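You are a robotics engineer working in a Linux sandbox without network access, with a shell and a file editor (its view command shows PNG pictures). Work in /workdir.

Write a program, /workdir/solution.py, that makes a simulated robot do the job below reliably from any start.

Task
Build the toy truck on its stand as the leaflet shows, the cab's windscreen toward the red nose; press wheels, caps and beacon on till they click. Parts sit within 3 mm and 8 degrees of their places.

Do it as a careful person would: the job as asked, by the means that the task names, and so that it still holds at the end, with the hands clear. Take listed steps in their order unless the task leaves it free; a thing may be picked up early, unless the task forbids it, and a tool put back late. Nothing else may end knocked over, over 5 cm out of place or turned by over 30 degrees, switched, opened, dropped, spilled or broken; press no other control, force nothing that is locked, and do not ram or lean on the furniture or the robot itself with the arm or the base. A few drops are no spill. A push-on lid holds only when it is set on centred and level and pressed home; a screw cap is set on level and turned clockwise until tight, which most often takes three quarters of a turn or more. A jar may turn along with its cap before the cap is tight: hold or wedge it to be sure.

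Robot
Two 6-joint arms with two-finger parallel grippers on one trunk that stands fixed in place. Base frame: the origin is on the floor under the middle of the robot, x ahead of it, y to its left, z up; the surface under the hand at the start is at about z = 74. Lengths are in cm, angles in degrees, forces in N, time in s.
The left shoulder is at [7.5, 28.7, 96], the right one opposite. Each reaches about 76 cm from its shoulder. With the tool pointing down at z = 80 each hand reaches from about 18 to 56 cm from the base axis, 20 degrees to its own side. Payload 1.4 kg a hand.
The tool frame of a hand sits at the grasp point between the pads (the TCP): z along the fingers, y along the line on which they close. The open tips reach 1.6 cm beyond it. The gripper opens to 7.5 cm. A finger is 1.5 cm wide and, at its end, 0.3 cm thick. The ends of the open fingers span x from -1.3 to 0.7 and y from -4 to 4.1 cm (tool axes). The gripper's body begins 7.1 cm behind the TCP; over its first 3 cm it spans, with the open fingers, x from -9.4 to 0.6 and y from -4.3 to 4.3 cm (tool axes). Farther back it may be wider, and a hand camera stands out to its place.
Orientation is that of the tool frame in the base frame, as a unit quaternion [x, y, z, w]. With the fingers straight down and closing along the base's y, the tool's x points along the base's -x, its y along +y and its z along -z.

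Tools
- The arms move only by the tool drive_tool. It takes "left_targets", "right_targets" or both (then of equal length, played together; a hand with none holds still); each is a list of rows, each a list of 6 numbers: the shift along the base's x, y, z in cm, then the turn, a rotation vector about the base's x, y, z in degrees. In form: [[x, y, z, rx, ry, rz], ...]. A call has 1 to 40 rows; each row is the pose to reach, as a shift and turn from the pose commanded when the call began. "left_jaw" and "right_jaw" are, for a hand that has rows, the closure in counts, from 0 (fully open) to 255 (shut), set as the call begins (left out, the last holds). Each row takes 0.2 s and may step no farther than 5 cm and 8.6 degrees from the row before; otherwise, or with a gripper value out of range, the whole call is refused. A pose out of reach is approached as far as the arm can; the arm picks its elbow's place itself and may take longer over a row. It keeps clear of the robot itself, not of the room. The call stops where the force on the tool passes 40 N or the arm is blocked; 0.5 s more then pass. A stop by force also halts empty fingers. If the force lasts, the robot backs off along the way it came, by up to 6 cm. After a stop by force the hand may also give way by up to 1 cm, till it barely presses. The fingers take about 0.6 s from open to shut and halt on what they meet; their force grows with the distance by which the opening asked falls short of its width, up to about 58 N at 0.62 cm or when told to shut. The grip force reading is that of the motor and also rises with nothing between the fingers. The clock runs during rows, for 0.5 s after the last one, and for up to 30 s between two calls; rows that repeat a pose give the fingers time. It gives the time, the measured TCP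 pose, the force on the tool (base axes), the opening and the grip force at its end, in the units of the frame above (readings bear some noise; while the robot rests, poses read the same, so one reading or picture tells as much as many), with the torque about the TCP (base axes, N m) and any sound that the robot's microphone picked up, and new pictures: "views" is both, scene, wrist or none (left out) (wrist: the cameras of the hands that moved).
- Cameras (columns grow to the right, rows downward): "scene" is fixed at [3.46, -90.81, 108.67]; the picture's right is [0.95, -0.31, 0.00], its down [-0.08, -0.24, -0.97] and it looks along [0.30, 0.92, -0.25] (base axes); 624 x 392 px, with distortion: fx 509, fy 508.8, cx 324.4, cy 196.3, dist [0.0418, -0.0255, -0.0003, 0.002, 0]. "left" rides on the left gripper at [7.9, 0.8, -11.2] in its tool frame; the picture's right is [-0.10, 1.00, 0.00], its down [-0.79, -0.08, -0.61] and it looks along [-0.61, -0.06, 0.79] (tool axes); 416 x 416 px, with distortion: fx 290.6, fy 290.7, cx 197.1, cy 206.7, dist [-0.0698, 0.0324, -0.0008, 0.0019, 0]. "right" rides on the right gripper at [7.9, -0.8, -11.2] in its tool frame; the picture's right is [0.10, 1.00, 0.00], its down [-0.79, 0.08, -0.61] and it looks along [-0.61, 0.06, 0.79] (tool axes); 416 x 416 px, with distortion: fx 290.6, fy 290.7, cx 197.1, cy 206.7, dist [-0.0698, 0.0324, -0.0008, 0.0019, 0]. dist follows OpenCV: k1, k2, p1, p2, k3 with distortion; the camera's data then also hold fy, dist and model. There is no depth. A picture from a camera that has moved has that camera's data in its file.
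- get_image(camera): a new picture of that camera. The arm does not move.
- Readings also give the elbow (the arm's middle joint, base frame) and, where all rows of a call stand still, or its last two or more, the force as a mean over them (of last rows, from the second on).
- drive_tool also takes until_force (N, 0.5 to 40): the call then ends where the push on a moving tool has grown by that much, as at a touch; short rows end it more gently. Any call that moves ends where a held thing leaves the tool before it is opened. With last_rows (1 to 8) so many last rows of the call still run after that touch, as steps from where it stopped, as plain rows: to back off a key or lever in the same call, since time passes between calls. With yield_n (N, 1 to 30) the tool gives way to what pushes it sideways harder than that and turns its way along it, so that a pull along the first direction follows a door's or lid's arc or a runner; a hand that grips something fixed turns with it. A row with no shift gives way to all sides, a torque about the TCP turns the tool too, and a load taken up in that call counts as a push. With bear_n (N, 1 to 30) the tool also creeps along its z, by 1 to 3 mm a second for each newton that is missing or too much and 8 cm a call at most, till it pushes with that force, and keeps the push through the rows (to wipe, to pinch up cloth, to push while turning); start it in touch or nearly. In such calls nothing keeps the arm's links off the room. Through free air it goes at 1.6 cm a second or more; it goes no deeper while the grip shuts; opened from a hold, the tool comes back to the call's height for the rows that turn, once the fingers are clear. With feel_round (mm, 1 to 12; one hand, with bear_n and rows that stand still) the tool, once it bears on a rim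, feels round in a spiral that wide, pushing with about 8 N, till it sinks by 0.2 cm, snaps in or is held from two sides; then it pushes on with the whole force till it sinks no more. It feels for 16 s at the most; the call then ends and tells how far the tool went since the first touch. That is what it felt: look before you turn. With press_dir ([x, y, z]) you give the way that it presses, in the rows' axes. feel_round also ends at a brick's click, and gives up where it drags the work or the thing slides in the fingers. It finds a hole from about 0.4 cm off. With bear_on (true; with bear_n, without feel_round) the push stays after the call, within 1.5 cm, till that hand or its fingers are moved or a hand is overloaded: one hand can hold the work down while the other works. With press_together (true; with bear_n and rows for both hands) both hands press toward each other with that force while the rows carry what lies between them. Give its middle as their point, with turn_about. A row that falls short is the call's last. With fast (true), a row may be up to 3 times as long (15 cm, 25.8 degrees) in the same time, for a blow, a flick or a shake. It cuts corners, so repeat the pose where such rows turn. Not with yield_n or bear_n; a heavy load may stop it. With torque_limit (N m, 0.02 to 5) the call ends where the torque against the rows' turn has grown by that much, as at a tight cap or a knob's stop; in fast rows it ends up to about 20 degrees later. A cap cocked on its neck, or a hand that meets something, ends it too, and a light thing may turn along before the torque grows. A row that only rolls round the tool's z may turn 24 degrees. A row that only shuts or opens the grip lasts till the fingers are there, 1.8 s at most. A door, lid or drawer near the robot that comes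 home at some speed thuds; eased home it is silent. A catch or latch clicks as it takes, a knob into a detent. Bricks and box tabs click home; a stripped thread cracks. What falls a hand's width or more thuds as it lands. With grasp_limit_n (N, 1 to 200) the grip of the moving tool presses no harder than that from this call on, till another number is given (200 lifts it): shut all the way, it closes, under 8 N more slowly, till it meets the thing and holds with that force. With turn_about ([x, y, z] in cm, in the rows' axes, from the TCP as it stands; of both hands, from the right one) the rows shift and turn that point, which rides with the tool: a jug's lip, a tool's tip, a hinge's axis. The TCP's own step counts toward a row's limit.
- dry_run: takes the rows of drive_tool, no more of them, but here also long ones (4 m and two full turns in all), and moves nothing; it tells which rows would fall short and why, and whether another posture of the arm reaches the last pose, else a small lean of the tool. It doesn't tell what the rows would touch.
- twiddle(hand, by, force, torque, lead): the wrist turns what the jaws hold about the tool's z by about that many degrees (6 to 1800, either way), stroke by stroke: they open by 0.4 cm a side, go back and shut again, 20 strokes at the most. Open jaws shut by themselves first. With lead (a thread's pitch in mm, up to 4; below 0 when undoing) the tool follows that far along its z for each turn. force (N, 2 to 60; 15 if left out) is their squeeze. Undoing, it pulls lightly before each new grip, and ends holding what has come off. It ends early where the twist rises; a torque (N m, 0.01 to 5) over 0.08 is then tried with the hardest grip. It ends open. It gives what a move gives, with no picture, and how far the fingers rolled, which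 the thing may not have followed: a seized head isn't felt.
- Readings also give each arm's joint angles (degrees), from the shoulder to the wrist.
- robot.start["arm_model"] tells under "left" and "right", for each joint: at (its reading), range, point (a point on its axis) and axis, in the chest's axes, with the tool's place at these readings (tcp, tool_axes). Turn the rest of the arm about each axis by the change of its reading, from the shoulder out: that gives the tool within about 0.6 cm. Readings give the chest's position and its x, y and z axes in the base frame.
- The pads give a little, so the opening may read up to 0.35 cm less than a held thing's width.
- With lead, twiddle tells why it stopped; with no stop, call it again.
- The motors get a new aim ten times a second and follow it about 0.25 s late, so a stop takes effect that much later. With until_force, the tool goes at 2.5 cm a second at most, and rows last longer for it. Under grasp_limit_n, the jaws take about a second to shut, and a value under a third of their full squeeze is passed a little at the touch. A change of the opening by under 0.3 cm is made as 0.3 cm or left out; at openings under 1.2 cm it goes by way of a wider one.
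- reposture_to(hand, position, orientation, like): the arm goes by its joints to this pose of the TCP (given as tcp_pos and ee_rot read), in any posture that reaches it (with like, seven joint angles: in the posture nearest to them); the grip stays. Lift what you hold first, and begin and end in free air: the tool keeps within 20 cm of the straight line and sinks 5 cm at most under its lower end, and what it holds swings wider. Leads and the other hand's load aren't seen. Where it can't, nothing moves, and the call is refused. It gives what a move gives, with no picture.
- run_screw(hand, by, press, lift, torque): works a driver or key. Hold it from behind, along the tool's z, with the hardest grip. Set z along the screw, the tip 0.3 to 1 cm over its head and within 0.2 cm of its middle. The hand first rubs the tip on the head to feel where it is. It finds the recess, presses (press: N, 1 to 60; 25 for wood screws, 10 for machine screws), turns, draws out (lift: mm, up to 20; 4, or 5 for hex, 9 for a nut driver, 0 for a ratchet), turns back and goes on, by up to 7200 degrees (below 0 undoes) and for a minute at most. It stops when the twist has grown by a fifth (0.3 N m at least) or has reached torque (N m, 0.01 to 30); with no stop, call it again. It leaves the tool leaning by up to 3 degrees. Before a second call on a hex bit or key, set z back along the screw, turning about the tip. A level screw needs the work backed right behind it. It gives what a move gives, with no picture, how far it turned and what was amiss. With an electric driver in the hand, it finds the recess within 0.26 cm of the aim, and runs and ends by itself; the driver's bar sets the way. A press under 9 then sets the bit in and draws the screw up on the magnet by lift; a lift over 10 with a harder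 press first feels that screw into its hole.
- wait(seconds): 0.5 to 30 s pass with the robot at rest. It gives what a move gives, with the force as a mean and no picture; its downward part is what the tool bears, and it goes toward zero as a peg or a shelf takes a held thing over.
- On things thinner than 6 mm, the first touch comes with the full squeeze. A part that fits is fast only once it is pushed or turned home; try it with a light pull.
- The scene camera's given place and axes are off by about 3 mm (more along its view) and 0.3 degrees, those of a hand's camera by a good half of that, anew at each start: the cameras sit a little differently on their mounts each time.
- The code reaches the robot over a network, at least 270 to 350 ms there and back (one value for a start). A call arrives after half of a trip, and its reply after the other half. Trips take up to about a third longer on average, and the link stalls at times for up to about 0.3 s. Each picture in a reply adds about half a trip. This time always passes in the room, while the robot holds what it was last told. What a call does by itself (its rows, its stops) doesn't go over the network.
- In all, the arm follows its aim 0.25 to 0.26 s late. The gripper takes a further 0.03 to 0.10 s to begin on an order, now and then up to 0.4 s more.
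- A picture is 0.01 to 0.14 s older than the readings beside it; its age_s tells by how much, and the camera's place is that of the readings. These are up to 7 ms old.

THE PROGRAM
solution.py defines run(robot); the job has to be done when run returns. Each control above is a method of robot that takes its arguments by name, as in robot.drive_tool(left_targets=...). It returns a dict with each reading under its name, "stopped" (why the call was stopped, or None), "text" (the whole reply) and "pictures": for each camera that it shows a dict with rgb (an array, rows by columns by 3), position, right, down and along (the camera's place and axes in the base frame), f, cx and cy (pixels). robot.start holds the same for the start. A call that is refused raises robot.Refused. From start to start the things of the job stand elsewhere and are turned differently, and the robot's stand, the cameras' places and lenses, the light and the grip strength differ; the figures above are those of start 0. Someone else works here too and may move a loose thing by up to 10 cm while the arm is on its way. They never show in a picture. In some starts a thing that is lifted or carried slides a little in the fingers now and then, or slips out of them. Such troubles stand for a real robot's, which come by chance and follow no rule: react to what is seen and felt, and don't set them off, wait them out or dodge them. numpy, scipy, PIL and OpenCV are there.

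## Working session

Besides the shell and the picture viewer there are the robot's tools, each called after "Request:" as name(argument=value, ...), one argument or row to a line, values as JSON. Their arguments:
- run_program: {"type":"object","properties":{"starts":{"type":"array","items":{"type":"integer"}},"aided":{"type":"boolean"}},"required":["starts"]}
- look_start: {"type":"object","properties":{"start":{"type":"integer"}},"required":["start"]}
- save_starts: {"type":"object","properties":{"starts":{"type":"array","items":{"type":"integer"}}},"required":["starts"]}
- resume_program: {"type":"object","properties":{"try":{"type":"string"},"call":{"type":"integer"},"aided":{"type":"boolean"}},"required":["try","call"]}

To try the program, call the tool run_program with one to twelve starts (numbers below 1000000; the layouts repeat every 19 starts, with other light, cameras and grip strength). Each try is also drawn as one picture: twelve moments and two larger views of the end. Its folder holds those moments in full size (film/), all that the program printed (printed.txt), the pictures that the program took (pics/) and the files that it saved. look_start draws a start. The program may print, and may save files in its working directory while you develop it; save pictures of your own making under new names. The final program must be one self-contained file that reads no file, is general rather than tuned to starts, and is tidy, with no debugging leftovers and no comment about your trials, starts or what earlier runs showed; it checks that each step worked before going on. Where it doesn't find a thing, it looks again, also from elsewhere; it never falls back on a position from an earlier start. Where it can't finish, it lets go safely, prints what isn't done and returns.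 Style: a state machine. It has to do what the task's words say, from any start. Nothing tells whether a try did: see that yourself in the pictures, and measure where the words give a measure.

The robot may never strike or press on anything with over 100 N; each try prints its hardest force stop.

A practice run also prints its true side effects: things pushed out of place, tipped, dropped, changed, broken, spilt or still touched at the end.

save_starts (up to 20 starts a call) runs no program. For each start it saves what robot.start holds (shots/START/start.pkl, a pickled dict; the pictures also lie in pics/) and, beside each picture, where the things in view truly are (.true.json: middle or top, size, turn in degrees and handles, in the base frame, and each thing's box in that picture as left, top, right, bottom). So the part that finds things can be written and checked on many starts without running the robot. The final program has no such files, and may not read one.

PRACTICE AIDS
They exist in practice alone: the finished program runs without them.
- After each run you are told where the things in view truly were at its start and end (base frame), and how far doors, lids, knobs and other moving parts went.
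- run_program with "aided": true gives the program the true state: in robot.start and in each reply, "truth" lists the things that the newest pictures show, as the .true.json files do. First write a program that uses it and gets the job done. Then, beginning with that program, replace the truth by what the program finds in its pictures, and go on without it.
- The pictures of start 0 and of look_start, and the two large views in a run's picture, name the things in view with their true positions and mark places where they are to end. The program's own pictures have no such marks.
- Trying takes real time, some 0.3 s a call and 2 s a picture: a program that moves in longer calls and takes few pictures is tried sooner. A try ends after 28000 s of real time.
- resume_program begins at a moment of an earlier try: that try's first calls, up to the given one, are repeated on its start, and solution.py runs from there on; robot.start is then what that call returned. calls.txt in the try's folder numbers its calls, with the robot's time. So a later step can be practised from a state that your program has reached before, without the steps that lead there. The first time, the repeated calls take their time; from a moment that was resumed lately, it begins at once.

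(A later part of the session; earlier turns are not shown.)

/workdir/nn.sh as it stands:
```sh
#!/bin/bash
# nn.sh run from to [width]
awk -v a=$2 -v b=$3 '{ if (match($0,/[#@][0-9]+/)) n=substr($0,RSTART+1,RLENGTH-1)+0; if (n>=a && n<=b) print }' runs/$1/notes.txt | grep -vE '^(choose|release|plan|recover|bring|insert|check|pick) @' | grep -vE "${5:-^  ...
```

Request:
run_program(
  starts=[47,66,37,54,55,22,24,30,31,32,33,44],
  aided=true,
)

```text
start 47: the program ran to its end; ended at 713 s after 152 calls; force stops 0; side effects: none; picture: runs/023_start47/film.png
truly, at the start (base frame, cm): drive motor middle [61.8, 45.1, 75.6], turned 111.0 degrees; drive motor middle [58.8, 24.5, 76.7], turned -94.0 degrees; drive motor middle [50.0, 43.5, 76.0], turned 135.0 degrees; drive motor middle [66.1, 28.2, 76.7], turned 9.0 degrees; spacer middle [58.8, -10.3, 76.2], turned 51.0 degrees; spacer middle [49.8, -12.3, 76.2], turned 60.0 degrees; spacer middle [52.0, -33.0, 75.1], turned 11.0 degrees; spacer middle [51.3, -27.1, 76.2], turned 30.0 degrees; truck deck middle [44.0, 6.5, 76.6], turned -91.0 degrees; truck cab middle [64.6, -21.4, 77.3], turned -67.0 degrees; battery pack middle [64.1, -11.1, 75.9], turned 157.0 degrees; bottle cap wheel middle [51.3, 27.2, 75.9], turned 180.0 degrees; bottle cap wheel middle [42.5, 27.7, 75.9], turned 38.0 degrees; bottle cap wheel middle [50.8, 35.0, 75.9], turned -90.0 degrees; bottle cap wheel middle [57.6, 32.8, 75.9], turned 112.0 degrees; post cap middle [54.1, -12.3, 75.8], turned 120.0 degrees
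truly, at the end (base frame, cm): drive motor middle [54.7, 10.7, 78.2], turned -91.0 degrees; drive motor middle [54.6, 2.5, 78.2], turned 90.0 degrees; drive motor middle [50.0, 43.5, 76.0], turned 136.0 degrees; drive motor middle [61.3, 10.6, 78.2], turned -91.0 degrees; spacer middle [58.8, -10.3, 76.2], turned 51.0 degrees; spacer middle [49.8, -12.3, 76.2], turned 60.0 degrees; spacer middle [52.0, -33.0, 75.1], turned 11.0 degrees; spacer middle [51.3, -27.1, 76.2], turned 30.0 degrees; truck deck middle [44.0, 6.5, 76.6], turned -91.0 degrees; truck cab middle [64.6, -21.4, 77.3], turned -67.0 degrees; battery pack middle [64.1, -11.1, 75.9], turned 157.0 degrees; bottle cap wheel middle [51.3, 27.2, 75.9], turned 180.0 degrees; bottle cap wheel middle [42.5, 27.7, 75.9], turned 38.0 degrees; bottle cap wheel middle [50.8, 35.0, 75.9], turned -90.0 degrees; bottle cap wheel middle [57.6, 32.8, 75.9], turned 112.0 degrees; post cap middle [54.1, -12.3, 75.8], turned 120.0 degrees
Setback: no way to take the motor.
Setback: no way to take the motor.
Setback: no way to take the motor.
Setback: no way to take the motor.
Setback: no way to take the motor.
Setback: no way to take the motor.
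Setback: no way to take the motor.
Setback: no way to take the motor.
Setback: no way to take the motor.
Setback: no way to take the motor.
Setback: no way to take the motor.
Setback: no way to take the motor.
Not done: 1 of 4, motor.
Not done: 2 of 2, wheel.
Not done: 2 of 2, wheel.
Not done: 4 of 4, spacer.
Not done: 1 of 1, deck.
Not done: 4 of 4, cap.
Not done: 1 of 1, battery.
Not done: 1 of 1, cab.
Not done: 1 of 1, beacon.
calls 152 real 1136 cpu 291

start 66: the program ran to its end; ended at 2020 s after 616 calls; force stops 0; side effects: none; picture: runs/023_start66/film.png
truly, at the start (base frame, cm): drive motor middle [61.8, 45.1, 75.6], turned 111.0 degrees; drive motor middle [58.8, 24.5, 76.7], turned -94.0 degrees; drive motor middle [50.0, 43.5, 76.0], turned 135.0 degrees; drive motor middle [66.1, 28.2, 76.7], turned 9.0 degrees; spacer middle [58.8, -10.3, 76.2], turned 51.0 degrees; spacer middle [49.8, -12.3, 76.2], turned 60.0 degrees; spacer middle [52.0, -33.0, 75.1], turned 11.0 degrees; spacer middle [51.3, -27.1, 76.2], turned 30.0 degrees; truck deck middle [44.0, 6.5, 76.6], turned -91.0 degrees; truck cab middle [64.6, -21.4, 77.3], turned -67.0 degrees; battery pack middle [64.1, -11.1, 75.9], turned 157.0 degrees; bottle cap wheel middle [51.3, 27.2, 75.9], turned 180.0 degrees; bottle cap wheel middle [42.5, 27.7, 75.9], turned 38.0 degrees; bottle cap wheel middle [50.8, 35.0, 75.9], turned -90.0 degrees; bottle cap wheel middle [57.6, 32.8, 75.9], turned 112.0 degrees; post cap middle [54.1, -12.3, 75.8], turned 120.0 degrees
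truly, at the end (base frame, cm): drive motor middle [54.8, 2.4, 78.2], turned 91.0 degrees; drive motor middle [61.3, 10.8, 78.2], turned -89.0 degrees; drive motor middle [61.3, 2.4, 78.2], turned 90.0 degrees; drive motor middle [54.7, 10.7, 78.2], turned -90.0 degrees; truck deck middle [58.0, 6.6, 79.9], turned -89.0 degrees; truck cab middle [58.1, 2.0, 82.0], turned -90.0 degrees; battery pack middle [58.0, 10.2, 80.6], turned -89.0 degrees; bottle cap wheel middle [53.2, 12.8, 78.2], turned -90.0 degrees; bottle cap wheel middle [53.3, 0.3, 78.2], turned -89.0 degrees; bottle cap wheel middle [62.9, 0.4, 78.2], turned -90.0 degrees; bottle cap wheel middle [62.8, 12.8, 78.2], turned 91.0 degrees; post cap middle [56.1, 15.0, 80.5], turned -133.0 degrees; post cap middle [60.0, -1.8, 80.5], turned 165.0 degrees; post cap middle [59.9, 15.0, 80.5], turned 44.0 degrees; post cap middle [56.2, -1.8, 80.5], turned -108.0 degrees; beacon middle [58.1, 2.0, 84.2], turned -41.0 degrees
Setback: no room to press the part home.
Setback: no room to press the part home.
Setback: no room to press the part home.
Setback: no room to press the part home.
Setback: no room to press the part home.
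Setback: no room to press the part home.
Setback: the cap is not to be seen clearly.
Setback: the battery does not line up with its place.
calls 616 real 2686 cpu 229

start 37: the program ran to its end; ended at 425 s after 130 calls; force stops 0; side effects: none; picture: runs/023_start37/film.png
truly, at the start (base frame, cm): drive motor middle [33.7, 29.5, 75.6], turned 28.0 degrees; drive motor middle [43.9, 9.5, 76.7], turned -94.0 degrees; drive motor middle [56.6, 19.0, 75.6], turned -54.0 degrees; drive motor middle [50.2, 9.5, 76.7], turned -85.0 degrees; spacer middle [53.4, -18.4, 76.2], turned -18.0 degrees; spacer middle [22.7, -25.4, 75.1], turned 78.0 degrees; spacer middle [41.4, -31.8, 76.2], turned 21.0 degrees; spacer middle [23.9, -44.8, 75.1], turned -9.0 degrees; truck deck middle [29.0, -8.5, 76.6], turned -91.0 degrees; truck cab middle [39.5, -24.1, 77.3], turned 65.0 degrees; battery pack middle [28.4, -27.0, 75.9], turned -68.0 degrees; bottle cap wheel middle [27.8, 21.9, 75.9], turned 98.0 degrees; bottle cap wheel middle [38.4, 7.1, 75.9], turned 173.0 degrees; bottle cap wheel middle [49.1, 29.6, 74.8], turned 177.0 degrees; bottle cap wheel middle [37.9, 16.8, 75.9], turned 127.0 degrees; post cap middle [23.7, -28.4, 75.8], turned -37.0 degrees
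truly, at the end (base frame, cm): drive motor middle [39.7, -4.4, 78.2], turned -90.0 degrees; drive motor middle [46.3, -4.3, 78.2], turned -90.0 degrees; drive motor middle [56.6, 19.0, 75.6], turned -54.0 degrees; drive motor middle [26.9, 9.3, 76.2], turned -85.0 degrees; spacer middle [53.4, -18.4, 76.2], turned -18.0 degrees; spacer middle [22.7, -25.4, 75.1], turned 78.0 degrees; spacer middle [41.4, -31.8, 76.2], turned 21.0 degrees; spacer middle [23.9, -44.8, 75.1], turned -9.0 degrees; truck deck middle [29.0, -8.5, 76.6], turned -91.0 degrees; truck cab middle [39.5, -24.1, 77.3], turned 65.0 degrees; battery pack middle [28.4, -27.0, 75.9], turned -68.0 degrees; bottle cap wheel middle [27.8, 21.9, 75.9], turned 98.0 degrees; bottle cap wheel middle [38.4, 7.1, 75.9], turned 173.0 degrees; bottle cap wheel middle [49.1, 29.6, 74.8], turned 177.0 degrees; bottle cap wheel middle [37.9, 16.8, 75.9], turned 127.0 degrees; post cap middle [23.7, -28.4, 75.8], turned -37.0 degrees
Setback: the motor slipped out of the fingers.
Setback: no way to take the motor.
Setback: no way to take the motor.
Setback: no way to take the motor.
Setback: no way to take the motor.
Setback: no way to take the motor.
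Setback: no way to take the motor.
Setback: no way to take the motor.
Setback: no way to take the motor.
Setback: no way to take the motor.
Setback: no way to take the motor.
Setback: no way to take the motor.
Setback: no way to take the motor.
Setback: no way to take the motor.
Not done: 2 of 4, motor.
Not done: 2 of 2, wheel.
Not done: 2 of 2, wheel.
Not done: 4 of 4, spacer.
Not done: 1 of 1, deck.
Not done: 4 of 4, cap.
Not done: 1 of 1, battery.
Not done: 1 of 1, cab.
Not done: 1 of 1, beacon.
calls 130 real 579 cpu 65

start 54: the program ran to its end; ended at 1765 s after 578 calls; force stops 0; side effects: none; picture: runs/023_start54/film.png
truly, at the start (base frame, cm): drive motor middle [49.5, 30.0, 76.7], turned -75.0 degrees; drive motor middle [53.9, 19.5, 76.7], turned -94.0 degrees; drive motor middle [60.1, 29.3, 76.7], turned -1.0 degrees; drive motor middle [60.1, 16.0, 76.7], turned 52.0 degrees; spacer middle [32.8, -5.5, 75.1], turned 106.0 degrees; spacer middle [32.7, -21.2, 75.1], turned -83.0 degrees; spacer middle [43.2, -24.5, 76.2], turned -128.0 degrees; spacer middle [51.3, -35.2, 75.1], turned -174.0 degrees; truck deck middle [39.0, 1.5, 76.6], turned -91.0 degrees; truck cab middle [50.2, -14.3, 77.3], turned -96.0 degrees; battery pack middle [58.8, -20.5, 75.9], turned -130.0 degrees; bottle cap wheel middle [37.9, 38.1, 74.8], turned 41.0 degrees; bottle cap wheel middle [40.3, 20.8, 75.9], turned 0.0 degrees; bottle cap wheel middle [53.4, 37.8, 74.8], turned -53.0 degrees; bottle cap wheel middle [47.8, 18.4, 75.9], turned -112.0 degrees; post cap middle [41.1, -19.1, 75.8], turned -48.0 degrees
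truly, at the end (base frame, cm): drive motor middle [56.4, 5.6, 78.2], turned -91.0 degrees; drive motor middle [49.7, -2.6, 78.2], turned 90.0 degrees; drive motor middle [49.8, 5.7, 78.2], turned -91.0 degrees; drive motor middle [56.3, -2.7, 78.2], turned 89.0 degrees; spacer middle [54.9, -6.9, 78.2], turned -177.0 degrees; spacer middle [51.0, -6.9, 78.2], turned 123.0 degrees; truck deck middle [53.0, 1.5, 79.9], turned -91.0 degrees; truck cab middle [53.0, -3.1, 82.0], turned -90.0 degrees; battery pack middle [53.1, 5.1, 80.6], turned 90.0 degrees; bottle cap wheel middle [48.3, 7.8, 78.2], turned -91.0 degrees; bottle cap wheel middle [48.2, -4.6, 78.2], turned 90.0 degrees; bottle cap wheel middle [57.9, 7.6, 78.2], turned 89.0 degrees; bottle cap wheel middle [57.7, -4.8, 78.2], turned -91.0 degrees; post cap middle [51.0, -6.9, 80.5], turned -129.0 degrees; post cap middle [51.2, 9.9, 80.5], turned 53.0 degrees; post cap middle [54.8, -6.9, 80.5], turned 107.0 degrees
Setback: the cap does not go in.
calls 578 real 2553 cpu 203

start 55: the program ran to its end; ended at 1677 s after 534 calls; force stops 0; side effects: none; picture: runs/023_start55/film.png
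truly, at the start (base frame, cm): drive motor middle [49.1, 33.8, 75.6], turned 25.0 degrees; drive motor middle [37.3, 22.8, 76.7], turned -162.0 degrees; drive motor middle [63.1, 26.9, 76.7], turned -178.0 degrees; drive motor middle [60.2, 14.5, 76.7], turned -85.0 degrees; spacer middle [33.6, -24.6, 76.2], turned -109.0 degrees; spacer middle [42.0, -24.9, 76.2], turned -23.0 degrees; spacer middle [40.9, -32.4, 76.2], turned -72.0 degrees; spacer middle [53.3, -31.2, 76.2], turned -179.0 degrees; truck deck middle [39.0, -3.5, 76.6], turned -91.0 degrees; truck cab middle [57.1, -24.6, 77.3], turned -33.0 degrees; battery pack middle [46.2, -23.7, 75.9], turned -92.0 degrees; bottle cap wheel middle [34.7, 28.9, 75.9], turned -107.0 degrees; bottle cap wheel middle [39.1, 13.6, 75.9], turned -37.0 degrees; bottle cap wheel middle [48.4, 26.2, 75.9], turned -118.0 degrees; bottle cap wheel middle [46.8, 11.3, 75.9], turned 34.0 degrees; post cap middle [38.7, -26.2, 75.8], turned -52.0 degrees
truly, at the end (base frame, cm): drive motor middle [56.3, -7.6, 78.2], turned 90.0 degrees; drive motor middle [49.7, -7.6, 78.2], turned 90.0 degrees; drive motor middle [49.8, 0.8, 78.2], turned -91.0 degrees; drive motor middle [56.4, 0.7, 78.2], turned -90.0 degrees; spacer middle [51.1, -11.8, 78.2], turned 52.0 degrees; spacer middle [54.9, -11.8, 78.2], turned 173.0 degrees; truck deck middle [53.0, -3.5, 79.9], turned -90.0 degrees; truck cab middle [53.0, -8.0, 82.0], turned -90.0 degrees; battery pack middle [53.0, 0.2, 80.6], turned -90.0 degrees; bottle cap wheel middle [57.8, -9.6, 78.2], turned -90.0 degrees; bottle cap wheel middle [48.3, 2.8, 78.2], turned -91.0 degrees; bottle cap wheel middle [57.9, 2.8, 78.2], turned -90.0 degrees; bottle cap wheel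 middle [48.2, -9.6, 78.2], turned -90.0 degrees; post cap middle [51.1, -11.8, 80.5], turned 109.0 degrees; post cap middle [51.2, 5.0, 80.5], turned 19.0 degrees; post cap middle [54.9, -11.8, 80.5], turned 51.0 degrees
Setback: the motor is not to be seen clearly.
calls 534 real 2321 cpu 186

start 22: the program ran to its end; ended at 1400 s after 474 calls; force stops 0; side effects: none; picture: runs/023_start22/film.png
truly, at the start (base frame, cm): drive motor middle [46.8, 33.3, 76.7], turned 156.0 degrees; drive motor middle [45.2, 17.8, 76.7], turned -173.0 degrees; drive motor middle [41.0, 39.1, 75.6], turned 28.0 degrees; drive motor middle [29.1, 20.9, 76.7], turned -98.0 degrees; spacer middle [44.9, -23.4, 76.2], turned -4.0 degrees; spacer middle [43.7, -19.7, 76.2], turned -149.0 degrees; spacer middle [33.0, -34.2, 75.1], turned 130.0 degrees; spacer middle [25.7, -29.5, 76.2], turned -63.0 degrees; truck deck middle [24.0, 1.5, 76.6], turned -91.0 degrees; truck cab middle [33.0, -19.7, 77.3], turned 115.0 degrees; battery pack middle [47.9, -11.1, 75.9], turned -66.0 degrees; bottle cap wheel middle [22.4, 16.2, 75.9], turned 75.0 degrees; bottle cap wheel middle [31.1, 34.4, 75.9], turned -70.0 degrees; post cap middle [36.0, -14.0, 75.8], turned 86.0 degrees; post cap middle [43.8, -31.5, 75.8], turned -43.0 degrees; post cap middle [26.0, -23.7, 75.8], turned 28.0 degrees
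truly, at the end (base frame, cm): drive motor middle [34.7, -2.6, 78.2], turned 90.0 degrees; drive motor middle [41.2, 5.7, 78.2], turned -90.0 degrees; drive motor middle [41.3, -2.6, 78.2], turned 90.0 degrees; drive motor middle [34.7, 5.7, 78.2], turned -90.0 degrees; spacer middle [39.8, -6.8, 78.2], turned -31.0 degrees; spacer middle [36.1, -6.8, 78.2], turned -101.0 degrees; truck deck middle [37.9, 1.5, 79.9], turned -90.0 degrees; truck cab middle [37.9, -3.1, 82.0], turned -90.0 degrees; battery pack middle [37.9, 5.1, 80.6], turned -90.0 degrees; bottle cap wheel middle [33.2, 7.8, 78.2], turned 90.0 degrees; bottle cap wheel middle [33.2, -4.7, 78.2], turned 90.0 degrees; bottle cap wheel middle [42.8, -4.6, 78.2], turned -89.0 degrees; post cap middle [36.1, -6.8, 80.5], turned -93.0 degrees; post cap middle [39.9, -6.8, 80.5], turned -35.0 degrees; post cap middle [36.1, 10.0, 80.5], turned 168.0 degrees; beacon middle [37.9, -3.1, 84.2], turned 147.0 degrees
calls 474 real 2088 cpu 179

start 24: the program ran to its end; ended at 2339 s after 749 calls; force stops 1, the hardest at 41 N; side effects: none; picture: runs/023_start24/film.png
truly, at the start (base frame, cm): drive motor middle [49.8, 39.8, 75.6], turned -157.0 degrees; drive motor middle [46.6, 16.1, 76.7], turned -176.0 degrees; drive motor middle [40.2, 32.9, 76.7], turned -107.0 degrees; drive motor middle [60.3, 19.3, 76.7], turned 64.0 degrees; spacer middle [38.0, 13.9, 76.2], turned -69.0 degrees; spacer middle [35.6, -11.5, 76.2], turned 48.0 degrees; spacer middle [34.2, -29.1, 76.2], turned -142.0 degrees; spacer middle [38.8, -32.3, 76.2], turned 31.0 degrees; truck deck middle [39.0, 1.5, 76.6], turned -91.0 degrees; truck cab middle [51.7, -18.6, 77.3], turned -174.0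 degrees; battery pack middle [44.9, -19.2, 75.9], turned 36.0 degrees; bottle cap wheel middle [33.0, 32.8, 75.7], turned 123.0 degrees; bottle cap wheel middle [35.1, 23.4, 75.9], turned -72.0 degrees; bottle cap wheel middle [49.6, 30.2, 75.9], turned -7.0 degrees; bottle cap wheel middle [45.8, 21.0, 75.9], turned -90.0 degrees; post cap middle [35.4, -19.6, 75.8], turned -67.0 degrees
truly, at the end (base frame, cm): drive motor middle [49.9, -2.8, 78.2], turned 92.0 degrees; drive motor middle [56.2, 5.8, 78.2], turned -88.0 degrees; drive motor middle [56.4, -2.5, 78.2], turned 92.0 degrees; drive motor middle [49.6, 5.5, 78.2], turned -89.0 degrees; spacer middle [51.4, -7.0, 78.2], turned -25.0 degrees; spacer middle [55.2, -6.8, 78.2], turned -154.0 degrees; truck deck middle [53.0, 1.5, 79.9], turned -88.0 degrees; truck cab middle [53.2, -3.1, 82.0], turned -88.0 degrees; battery pack middle [52.9, 5.0, 80.6], turned -88.0 degrees; bottle cap wheel middle [57.6, 7.9, 78.2], turned -88.0 degrees; bottle cap wheel middle [48.0, 7.5, 78.2], turned 91.0 degrees; bottle cap wheel middle [48.5, -4.9, 78.2], turned -88.0 degrees; bottle cap wheel middle [58.0, -4.5, 78.2], turned -88.0 degrees; post cap middle [55.2, -6.8, 80.5], turned -116.0 degrees; post cap middle [51.4, -6.9, 80.5], turned -87.0 degrees; post cap middle [54.6, 10.0, 80.5], turned 71.0 degrees
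Setback: the motor is not to be seen clearly.
Setback: the spacer does not line up with its place.
Setback: the cap is not to be seen clearly.
Setback: the cap does not line up with its place.
Setback: the cap does not line up with its place.
Setback: the cap does not line up with its place.
Setback: the cap does not line up with its place.
Setback: the cap is not to be seen clearly.
Setback: the beacon does not line up with its place.
Setback: the beacon does not line up with its place.
calls 749 real 3169 cpu 262

start 30: the program ran to its end; ended at 2208 s after 726 calls; force stops 0; side effects: none; picture: runs/023_start30/film.png
truly, at the start (base frame, cm): drive motor middle [49.5, 43.7, 76.1], turned -82.0 degrees; drive motor middle [53.9, 24.5, 76.7], turned -94.0 degrees; drive motor middle [45.9, 35.0, 76.7], turned -75.0 degrees; drive motor middle [60.2, 24.5, 76.7], turned -85.0 degrees; spacer middle [34.7, -6.0, 76.2], turned -18.0 degrees; spacer middle [38.2, -8.8, 76.2], turned -73.0 degrees; spacer middle [40.5, -19.4, 76.2], turned -84.0 degrees; spacer middle [47.1, -21.7, 76.2], turned -18.0 degrees; truck deck middle [39.0, 6.5, 76.6], turned -91.0 degrees; truck cab middle [57.7, -23.7, 77.3], turned 22.0 degrees; battery pack middle [44.4, -12.6, 75.9], turned -29.0 degrees; bottle cap wheel middle [35.2, 40.4, 75.9], turned 92.0 degrees; bottle cap wheel middle [32.8, 27.5, 75.7], turned 18.0 degrees; bottle cap wheel middle [52.2, 35.3, 75.9], turned -116.0 degrees; bottle cap wheel middle [47.3, 21.3, 75.9], turned -40.0 degrees; post cap middle [58.1, -11.7, 75.8], turned -141.0 degrees
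truly, at the end (base frame, cm): drive motor middle [49.6, 2.4, 78.2], turned 88.0 degrees; drive motor middle [49.9, 10.7, 78.2], turned -92.0 degrees; drive motor middle [56.5, 10.5, 78.2], turned -92.0 degrees; spacer middle [50.8, -1.9, 78.2], turned 14.0 degrees; truck deck middle [53.0, 6.4, 79.9], turned -92.0 degrees; truck cab middle [52.9, 1.9, 82.0], turned -92.0 degrees; battery pack middle [53.1, 10.0, 80.6], turned -92.0 degrees; bottle cap wheel middle [48.4, 12.8, 78.2], turned -92.0 degrees; bottle cap wheel middle [58.0, 12.5, 78.2], turned -92.0 degrees; bottle cap wheel middle [48.0, 0.4, 78.2], turned 88.0 degrees; bottle cap wheel middle [57.6, 0.1, 78.2], turned 88.0 degrees; post cap middle [55.2, 14.8, 80.5], turned 89.0 degrees; post cap middle [51.4, 14.9, 80.5], turned 151.0 degrees; post cap middle [50.8, -1.8, 80.5], turned -92.0 degrees; post cap middle [54.6, -2.0, 80.5], turned -27.0 degrees; beacon middle [52.9, 1.9, 84.2], turned -136.0 degrees
Setback: the motor may have left its place.
Setback: the motor does not sit in its place.
Setback: the wheel slipped out of the fingers.
Setback: the cap does not line up with its place.
Setback: the fingers missed the cap.
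Setback: the cap does not line up with its place.
Setback: the cap does not line up with its place.
Setback: the battery slipped out of the fingers.
calls 726 real 2990 cpu 241

start 31: the program ran to its end; ended at 1522 s after 505 calls; force stops 0; side effects: none; picture: runs/023_start31/film.png
truly, at the start (base frame, cm): drive motor middle [60.3, 25.2, 75.6], turned 100.0 degrees; drive motor middle [31.7, 31.7, 75.6], turned -3.0 degrees; drive motor middle [50.0, 24.1, 76.7], turned -164.0 degrees; drive motor middle [55.8, 13.2, 76.7], turned 40.0 degrees; spacer middle [30.3, 8.2, 76.2], turned 134.0 degrees; spacer middle [54.8, -33.3, 76.2], turned 133.0 degrees; spacer middle [29.4, -42.4, 75.1], turned 133.0 degrees; spacer middle [41.5, -38.3, 75.1], turned 106.0 degrees; truck deck middle [34.0, -3.5, 76.6], turned -91.0 degrees; truck cab middle [50.3, -25.8, 77.3], turned 158.0 degrees; battery pack middle [54.7, -19.0, 75.9], turned 132.0 degrees; bottle cap wheel middle [32.9, 23.2, 75.9], turned -52.0 degrees; bottle cap wheel middle [29.2, 14.7, 75.9], turned -31.0 degrees; bottle cap wheel middle [49.9, 33.3, 74.8], turned 168.0 degrees; bottle cap wheel middle [40.7, 13.1, 75.9], turned -179.0 degrees; post cap middle [41.1, -19.1, 75.8], turned 28.0 degrees
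truly, at the end (base frame, cm): drive motor middle [51.4, 0.5, 78.2], turned -92.0 degrees; drive motor middle [51.2, -7.7, 78.2], turned 88.0 degrees; drive motor middle [44.6, -7.6, 78.2], turned 89.0 degrees; drive motor middle [44.8, 0.8, 78.2], turned -92.0 degrees; spacer middle [49.7, -12.0, 78.2], turned -32.0 degrees; spacer middle [45.8, -11.9, 78.2], turned -162.0 degrees; truck deck middle [48.0, -3.5, 79.9], turned -92.0 degrees; truck cab middle [47.9, -8.2, 82.0], turned -92.0 degrees; battery pack middle [48.2, 0.1, 80.6], turned 88.0 degrees; bottle cap wheel middle [43.0, -9.6, 78.2], turned 89.0 degrees; bottle cap wheel middle [53.0, 2.5, 78.2], turned 88.0 degrees; bottle cap wheel middle [43.3, 2.8, 78.2], turned 88.0 degrees; bottle cap wheel middle [52.6, -9.8, 78.2], turned 88.0 degrees; post cap middle [45.9, -11.9, 80.5], turned 80.0 degrees; post cap middle [50.1, 4.8, 80.5], turned 91.0 degrees; post cap middle [46.3, 4.9, 80.5], turned 76.0 degrees
calls 505 real 2266 cpu 183

start 32: the program ran to its end; ended at 1633 s after 515 calls; force stops 0; side effects: none; picture: runs/023_start32/film.png
truly, at the start (base frame, cm): drive motor middle [60.7, 34.1, 75.6], turned -88.0 degrees; drive motor middle [50.9, 22.5, 76.7], turned 158.0 degrees; drive motor middle [62.7, 40.5, 75.1], turned 56.0 degrees; drive motor middle [32.0, 25.7, 76.7], turned -154.0 degrees; spacer middle [32.0, 19.2, 76.2], turned -157.0 degrees; spacer middle [27.8, -10.2, 75.1], turned 139.0 degrees; spacer middle [31.1, -32.0, 75.1], turned -126.0 degrees; spacer middle [43.9, -25.8, 76.2], turned -146.0 degrees; truck deck middle [34.0, 6.5, 76.6], turned -91.0 degrees; truck cab middle [42.6, -13.8, 77.3], turned -98.0 degrees; battery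 pack middle [53.7, -10.5, 75.9], turned -105.0 degrees; bottle cap wheel middle [31.3, 40.9, 75.8], turned -76.0 degrees; bottle cap wheel middle [34.3, 33.8, 75.9], turned 77.0 degrees; bottle cap wheel middle [44.0, 37.8, 75.9], turned -60.0 degrees; bottle cap wheel middle [41.5, 29.5, 75.9], turned 8.0 degrees; post cap middle [27.2, -7.4, 74.6], turned -87.0 degrees
truly, at the end (base frame, cm): drive motor middle [51.3, 10.7, 78.2], turned -90.0 degrees; drive motor middle [44.7, 10.7, 78.2], turned -90.0 degrees; drive motor middle [44.7, 2.4, 78.2], turned 90.0 degrees; spacer middle [46.0, -1.8, 78.2], turned 79.0 degrees; truck deck middle [48.0, 6.6, 79.9], turned -90.0 degrees; truck cab middle [48.0, 2.0, 82.0], turned -90.0 degrees; battery pack middle [48.0, 10.2, 80.6], turned -90.0 degrees; bottle cap wheel middle [43.2, 0.4, 78.2], turned 90.0 degrees; bottle cap wheel middle [52.8, 12.7, 78.2], turned 90.0 degrees; bottle cap wheel middle [52.8, 0.3, 78.2], turned -90.0 degrees; bottle cap wheel middle [43.2, 12.8, 78.2], turned 90.0 degrees; post cap middle [49.9, 14.9, 80.5], turned -87.0 degrees; post cap middle [46.1, 15.0, 80.5], turned 173.0 degrees; post cap middle [49.9, -1.9, 80.5], turned 74.0 degrees; post cap middle [46.1, -1.8, 80.5], turned 100.0 degrees; beacon middle [48.0, 2.0, 84.2], turned 35.0 degrees
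Setback: the fingers missed the motor.
Setback: the wheel is not to be seen clearly.
Setback: the cab slipped out of the fingers.
calls 515 real 2303 cpu 180

start 33: the program ran to its end; ended at 2659 s after 882 calls; force stops 0; side effects: none; picture: runs/023_start33/film.png
truly, at the start (base frame, cm): drive motor middle [46.0, 26.6, 76.4], turned 94.0 degrees; drive motor middle [47.2, 13.0, 76.7], turned -117.0 degrees; drive motor middle [54.3, 27.7, 76.2], turned 107.0 degrees; drive motor middle [55.8, 15.6, 76.7], turned -78.0 degrees; spacer middle [27.5, -33.6, 75.1], turned 2.0 degrees; spacer middle [53.0, -38.9, 76.2], turned 124.0 degrees; spacer middle [41.1, -44.3, 75.1], turned -42.0 degrees; spacer middle [37.9, -43.2, 75.1], turned 63.0 degrees; truck deck middle [34.0, -8.5, 76.6], turned -91.0 degrees; truck cab middle [40.9, -24.8, 77.3], turned -83.0 degrees; battery pack middle [54.0, -32.0, 75.9], turned -84.0 degrees; bottle cap wheel middle [29.6, 21.1, 75.9], turned 41.0 degrees; bottle cap wheel middle [30.7, 10.0, 75.9], turned 20.0 degrees; bottle cap wheel middle [36.6, 27.4, 75.4], turned 110.0 degrees; bottle cap wheel middle [40.7, 15.5, 75.9], turned -17.0 degrees; post cap middle [33.3, 3.4, 75.8], turned 110.0 degrees
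truly, at the end (base frame, cm): drive motor middle [44.9, -4.3, 78.2], turned -91.0 degrees; drive motor middle [44.6, -12.5, 78.2], turned 88.0 degrees; spacer middle [49.7, -16.9, 78.2], turned 11.0 degrees; spacer middle [45.9, -16.8, 78.2], turned 76.0 degrees; truck deck middle [48.1, -8.5, 79.9], turned -92.0 degrees; truck cab middle [40.9, -24.8, 77.3], turned -83.0 degrees; battery pack middle [54.0, -32.0, 75.9], turned -84.0 degrees; bottle cap wheel middle [52.7, -14.8, 78.2], turned 89.0 degrees; bottle cap wheel middle [43.4, -2.2, 78.2], turned -91.0 degrees; bottle cap wheel middle [53.0, -2.4, 78.2], turned 88.0 degrees; bottle cap wheel middle [43.1, -14.5, 78.2], turned -92.0 degrees; post cap middle [49.7, -16.9, 80.5], turned -28.0 degrees; post cap middle [45.9, -16.8, 80.5], turned 134.0 degrees; post cap middle [47.6, -0.4, 80.4], turned 63.0 degrees; post cap middle [50.2, -0.1, 80.5], turned -75.0 degrees; beacon middle [31.7, -40.8, 75.9], turned 82.0 degrees
Setback: no way to take the motor.
Setback: the right hand cannot reach that far.
Setback: the cap did not click.
Setback: the cap does not sit in its place.
Setback: the cap does not go in.
Setback: the cap does not line up with its place.
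Setback: the cap does not go in.
Setback: the cap does not go in.
Setback: the cap does not go in.
Setback: the cap does not go in.
Setback: the left hand was held up on its way.
Not done: 1 of 4, cap.
Not done: 1 of 1, battery.
Not done: 1 of 1, cab.
Not done: 1 of 1, beacon.
calls 882 real 6341 cpu 304

start 44: the program ran to its end; ended at 2049 s after 636 calls; force stops 0; side effects: none; picture: runs/023_start44/film.png
truly, at the start (base frame, cm): drive motor middle [63.1, 34.0, 76.7], turned -5.0 degrees; drive motor middle [57.8, 27.6, 76.7], turned 163.0 degrees; drive motor middle [60.5, 42.6, 76.2], turned 88.0 degrees; drive motor middle [37.5, 25.9, 76.7], turned 143.0 degrees; spacer middle [56.0, -11.4, 76.2], turned -157.0 degrees; spacer middle [34.7, -12.5, 76.2], turned 102.0 degrees; spacer middle [47.6, -27.3, 76.2], turned 14.0 degrees; spacer middle [40.2, -26.5, 76.2], turned -155.0 degrees; truck deck middle [39.0, 6.5, 76.6], turned -91.0 degrees; truck cab middle [48.8, -12.2, 77.3], turned -178.0 degrees; battery pack middle [59.0, -17.0, 75.9], turned -84.0 degrees; bottle cap wheel middle [37.3, 36.5, 75.9], turned 12.0 degrees; bottle cap wheel middle [38.4, 42.6, 74.8], turned 174.0 degrees; bottle cap wheel middle [47.3, 39.8, 75.9], turned -134.0 degrees; bottle cap wheel middle [45.8, 26.0, 75.9], turned -90.0 degrees; post cap middle [31.4, -15.5, 74.7], turned -73.0 degrees
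truly, at the end (base frame, cm): drive motor middle [49.7, 10.6, 78.2], turned -89.0 degrees; drive motor middle [49.8, 2.4, 78.2], turned 90.0 degrees; drive motor middle [56.3, 10.7, 78.2], turned -90.0 degrees; spacer middle [51.2, -1.8, 78.2], turned -139.0 degrees; truck deck middle [53.1, 6.6, 79.9], turned -89.0 degrees; truck cab middle [53.1, 2.0, 82.0], turned -89.0 degrees; battery pack middle [53.0, 10.2, 80.6], turned -89.0 degrees; bottle cap wheel middle [48.2, 12.7, 78.2], turned -89.0 degrees; bottle cap wheel middle [48.3, 0.3, 78.2], turned -90.0 degrees; bottle cap wheel middle [57.8, 12.8, 78.2], turned -90.0 degrees; bottle cap wheel middle [57.9, 0.4, 78.2], turned -90.0 degrees; post cap middle [51.1, 14.9, 80.5], turned -78.0 degrees; post cap middle [54.9, 15.0, 80.5], turned 112.0 degrees; post cap middle [51.2, -1.9, 80.5], turned 178.0 degrees; post cap middle [55.0, -1.8, 80.5], turned -162.0 degrees; beacon middle [53.1, 2.0, 84.2], turned 131.0 degrees
Setback: the spacer is not to be seen clearly.
Setback: the cap does not go in.
calls 636 real 2744 cpu 227
```

```bash
cd /workdir; export OMP_NUM_THREADS=1 OPENBLAS_NUM_THREADS=1; grep -E "move|SETBACK" runs/023_start47/notes.txt | sed -E 's/ +/ /g' | cut -c1-170 | head -9; echo; grep -E "move|SETBACK" runs/023_start66/notes.txt | sed -E 's/ +/ /g'| cut -c1-170 | head -10; echo; grep -E "move|SETBACK" runs/023_start37/notes.txt | sed -E 's/ +/ /g'| cut -c1-170 | head -9; cat ck.py; ls runs/023_start47/ck | sort -n | tail -3;  ls runs/023_start37/ck | sort -n | tail -3
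```

```text
 move motor left w 6.3 cost 3.4 z [ 0.55 0.21 -0.81] [ 0.22 -0.6 -0.77] from [61.9 44.8 74.9] to [42.7 36. 76.5] rest
 move motor left w 1.86 cost 0.5 z [-0.16 -0.05 -0.99] [ 0. -0.17 -0.98] from [42.7 35.9 76.2] to [55.5 10.4 78.2] seat
 move motor left w 6.3 cost 4.9 z [ 0.72 -0.05 -0.69] [ 0.17 -0.47 -0.87] from [59. 24.2 76. ] to [47.2 21.1 76.5] rest
 move motor left w 1.86 cost 2.3 z [-0.27 0.02 -0.96] [-0. -0.26 -0.96] from [47. 21.1 76.3] to [55.6 2.1 78.2] seat
 move motor left w 2.2 cost 9.4 z [ 0.57 0.09 -0.81] [ 0.29 -0.5 -0.82] from [66.3 28. 76. ] to [51.8 -7.4 76.1] rest
 move motor right w 6.3 cost 6.6 z [ 0.66 0.39 -0.64] [ 0.14 -0.4 -0.91] from [51.6 -7.5 76. ] to [ 42.8 -10.5 76.5] rest
 move motor left w 1.86 cost 3.8 z [ 0.17 0.07 -0.98] [ 0.15 -0.18 -0.97] from [ 42.5 -10.6 76.2] to [60.7 10.4 78.3] seat
 SETBACK @128 plan: no way to take the motor
 SETBACK @130 plan: no way to take the motor

 move motor left w 2.2 cost 11.6 z [ 0.57 0.09 -0.82] [ 0.54 0.2 -0.82] from [66.3 27.9 76. ] to [42.7 36. 76.1] rest
 move motor left w 6.3 cost 3.4 z [ 0.17 -0.47 -0.87] [ 0.45 -0.54 -0.71] from [42.8 36. 76. ] to [47.2 21. 76.5] rest
 move motor left w 1.86 cost 0.6 z [-0.14 -0.08 -0.99] [-0. -0.17 -0.98] from [47.1 20.9 76.2] to [55.5 10.4 78.2] seat
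 move motor left w 6.3 cost 4.0 z [ 0.39 0.25 -0.89] [ 0.2 0.54 -0.82] from [49.9 43. 75.4] to [44.1 34.5 76.3] rest
 move motor left w 1.86 cost 4.3 z [-0.24 0.09 -0.97] [ 0.22 -0.26 -0.94] from [44.1 34.4 76.2] to [60.6 2.1 78.4] seat
 move motor left w 6.3 cost 9.0 z [ 0.72 -0.05 -0.69] [-0.17 -0.47 -0.87] from [58.9 24.2 76. ] to [ 42.7 -10.5 76.5] rest
 move motor left w 1.86 cost 5.6 z [ 0.25 -0.09 -0.96] [ 0.22 -0.26 -0.94] from [ 42.6 -10.5 76.2] to [60.6 10.4 78.4] seat
 move motor left w 6.3 cost 12.9 z [ 0.67 0.26 -0.69] [-0. -0.71 -0.71] from [61.9 44.8 74.9] to [ 42.7 -19.5 76.1] rest
 move motor right w 6.3 cost 8.4 z [ 0. 0.5 -0.87] [ 0.7 0.12 -0.71] from [ 42.7 -19.5 76.1] to [ 42.7 -15. 76.5] rest
 move motor right w 6.3 cost 3.7 z [ 0.02 0.01 -1. ] [ 0. -0. -1.] from [ 42.7 -15. 76.2] to [45.7 -8.9 76.3] rest

 move motor left w 6.3 cost 3.3 z [ 0.71 0.06 -0.7 ] [-0.43 -0.25 -0.87] from [50.4 9.2 76. ] to [27.7 9.1 76.5] rest
 move motor right w 1.86 cost 0.4 z [ 0.02 0.11 -0.99] [ 0. 0.09 -1. ] from [27.6 9.2 76.2] to [45.8 -4.6 78.2] seat
 SETBACK @46 bring: the motor slipped out of the fingers
 move motor left w 6.3 cost 3.3 z [ 0.66 -0.05 -0.75] [-0.37 -0.44 -0.82] from [44. 9.2 76. ] to [32.2 10.6 76.5] rest
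 move motor right w 1.86 cost 0.5 z [-0.12 0.13 -0.98] [ 0. 0.17 -0.98] from [32.5 10.6 76.2] to [45.8 -4.6 78.2] seat
 SETBACK @77 plan: no way to take the motor
 move motor left w 6.3 cost 3.3 z [ 0.33 -0.62 -0.71] [ 0.32 0.38 -0.87] from [33.8 29.3 74.9] to [45.7 21.1 76.5] rest
 move motor left w 1.86 cost 0.7 z [ 0.14 -0.11 -0.98] [ 0. -0.17 -0.98] from [45.8 21.4 76.2] to [40.5 -4.6 78.2] seat
 SETBACK @106 plan: no way to take the motor
from replay import *
import re
exec(open('/workdir/rec.py').read())
def note(*a): print(*a)
ROBOT[0]=type('R',(),{'n':0})()
def ck(run,n): return restore('/workdir/runs/'+run,n,None)
_LOGS={}
def getview(run,n,hand=None):
    d='runs/'+run
    if d not in _LOGS: _LOGS[d]=records(d+'/log.pkl'),records(d+'/seen.pkl'),int(open(d+'/first.txt').read()) if os.path.exists(d+'/first.txt') else 0
    log,seen,first=_LOGS[d]
    while not log[n-first][2]['pictures']: n+=1
    pics=log[n-first][2]['pictures']; h=hand or list(pics)[0]; p=dict(pics[h]); p['rgb']=cv2.imdecode(p['rgb'],1)
    s=[s for s in seen if s[0]==n and s[1]==h][-1]; L=Lens(p); L.casts=list(s[3]); v=View(L,p,s[2]); v.hand=h; v.n=n
    v.tool=s[4]; v.opening=s[5]; v.things=[(KINDS[k],f) for k,f,_ in s[6]]; v.reading=log[n-first][2]
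    return v
def held(v,kind): return min((t for t in v.things if t[0] is kind),key=lambda t:np.linalg.norm(t[1][:3,3]-v.tool[:3,3]))
def blk(v,t): return [(k.shape,f) for k,f in v.things if f is not t[1]]+[(finger_shape(round(v.opening,1)),v.tool)]
149.pkl
150.pkl
151.pkl
127.pkl
128.pkl
129.pkl
```

```bash
cd /workdir && export OMP_NUM_THREADS=1 OPENBLAS_NUM_THREADS=1; ./nn.sh 023_start47 126 136 160 XXXX | head -14;  ./nn.sh 023_start37 46 50 160 XXXX; ./nn.sh 023_start37 75 78 160 XXXX; ./nn.sh 023_start37 103 112 160 XXXX | head -20; python3 show.py 023_start47 4 0.95 - +127 +128 129 130 023_start37 +77 +106 107 108
```

```text
 #126 l cha:46,71/80/1 sta:59,91/25/1 mot:56,73/63/2 mot:76,93/18/0 mot:50,84/63/0
 I verdict #126 motor True 0.85012406
 I sits motor #126 off [0.03 -0. -0.01] ang [1.7 0.2 0.3] F [1. 3. -1.] w 2.38 
study @126 motor left
 #127 l mot:38,67/45/1 whe:52,69/4/0! whe:66,84/7/0
 #128 l mot:69,93/83/2 whe:80,87/22/0
 SETBACK @128 plan: no way to take the motor
study @129 motor left
 #130 l mot:55,88/66/0 whe:62,84/6/0
 SETBACK @130 plan: no way to take the motor
study @131 motor left
 #132 l mot:55,87/66/0 whe:53,83/4/0! whe:61,87/6/0
 SETBACK @132 plan: no way to take the motor
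study @133 motor left
 SETBACK @46 bring: the motor slipped out of the fingers
study @47 motor right
 #49 l cha:54,78/52/0 sta:56,82/26/0 dec:51,66/52/1 mot:50,67/66/1 whe:68,89/27/0 whe:73,99/9/0
 move motor left w 6.3 cost 3.3 z [0.66 -0.05 -0.75] [-0.37 -0.44 -0.82] from [44. 9.2 76.] to [32.2 10.6 76.5] rest
 #50 l cha:59,89/40/0 sta:51,81/14/0 mot:57,88/57/5 mot:55,72/41/0 whe:82,95/28/1 whe:67,90/11/1
 #75 r cha:56,77/112/2 sta:56,90/33/2 mot:62,77/73/0 dec:84,95/44/0 mot:27,62/3/1! whe:53,89/11/0
 I verdict #75 motor True 0.8701679
 I sits motor #75 off [0.01 0.01 -0.01] ang [0.7 0.1 0.1] F [0. 1. -2.] w 2.40 
study @75 motor right
 #77 l mot:59,89/72/1
 SETBACK @77 plan: no way to take the motor
study @78 motor left
 #103 l cha:61,88/83/1 sta:50,77/22/3 mot:57,78/45/3 mot:63,94/38/0 dec:59,78/96/2 spa:77,100/23/0
 I adv #103 off [0.03 0.03 -0.02] ang [-0.3 -0. -0.2] F [3. 4. 4.] w 1.80 
 I in #103 off [0.03 0.03 -0.02] ang [-0.3 -0. -0.2] F [3. 4. 4.] w 1.80 
 #105 l cha:59,84/140/0 sta:58,83/32/2 mot:57,77/46/2 mot:74,94/66/0 dec:65,79/126/2 cab:57,78/17/1 spa:61,100/5/0! spa:82,99/61/0
 I verdict #105 motor True 0.81068134
 I sits motor #105 off [0. 0.03 -0.] ang [-1. 0.4 -0.1] F [0. -1. -2.] w 2.40 
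study @105 motor left
 #106 l mot:57,87/70/1
 SETBACK @106 plan: no way to take the motor
study @107 motor left
 #108 l mot:57,90/70/1
 SETBACK @108 plan: no way to take the motor
study @109 motor left
 #110 l mot:58,89/70/1
 SETBACK @110 plan: no way to take the motor
study @111 motor left
 #112 l mot:56,88/68/1
 SETBACK @112 plan: no way to take the motor
```

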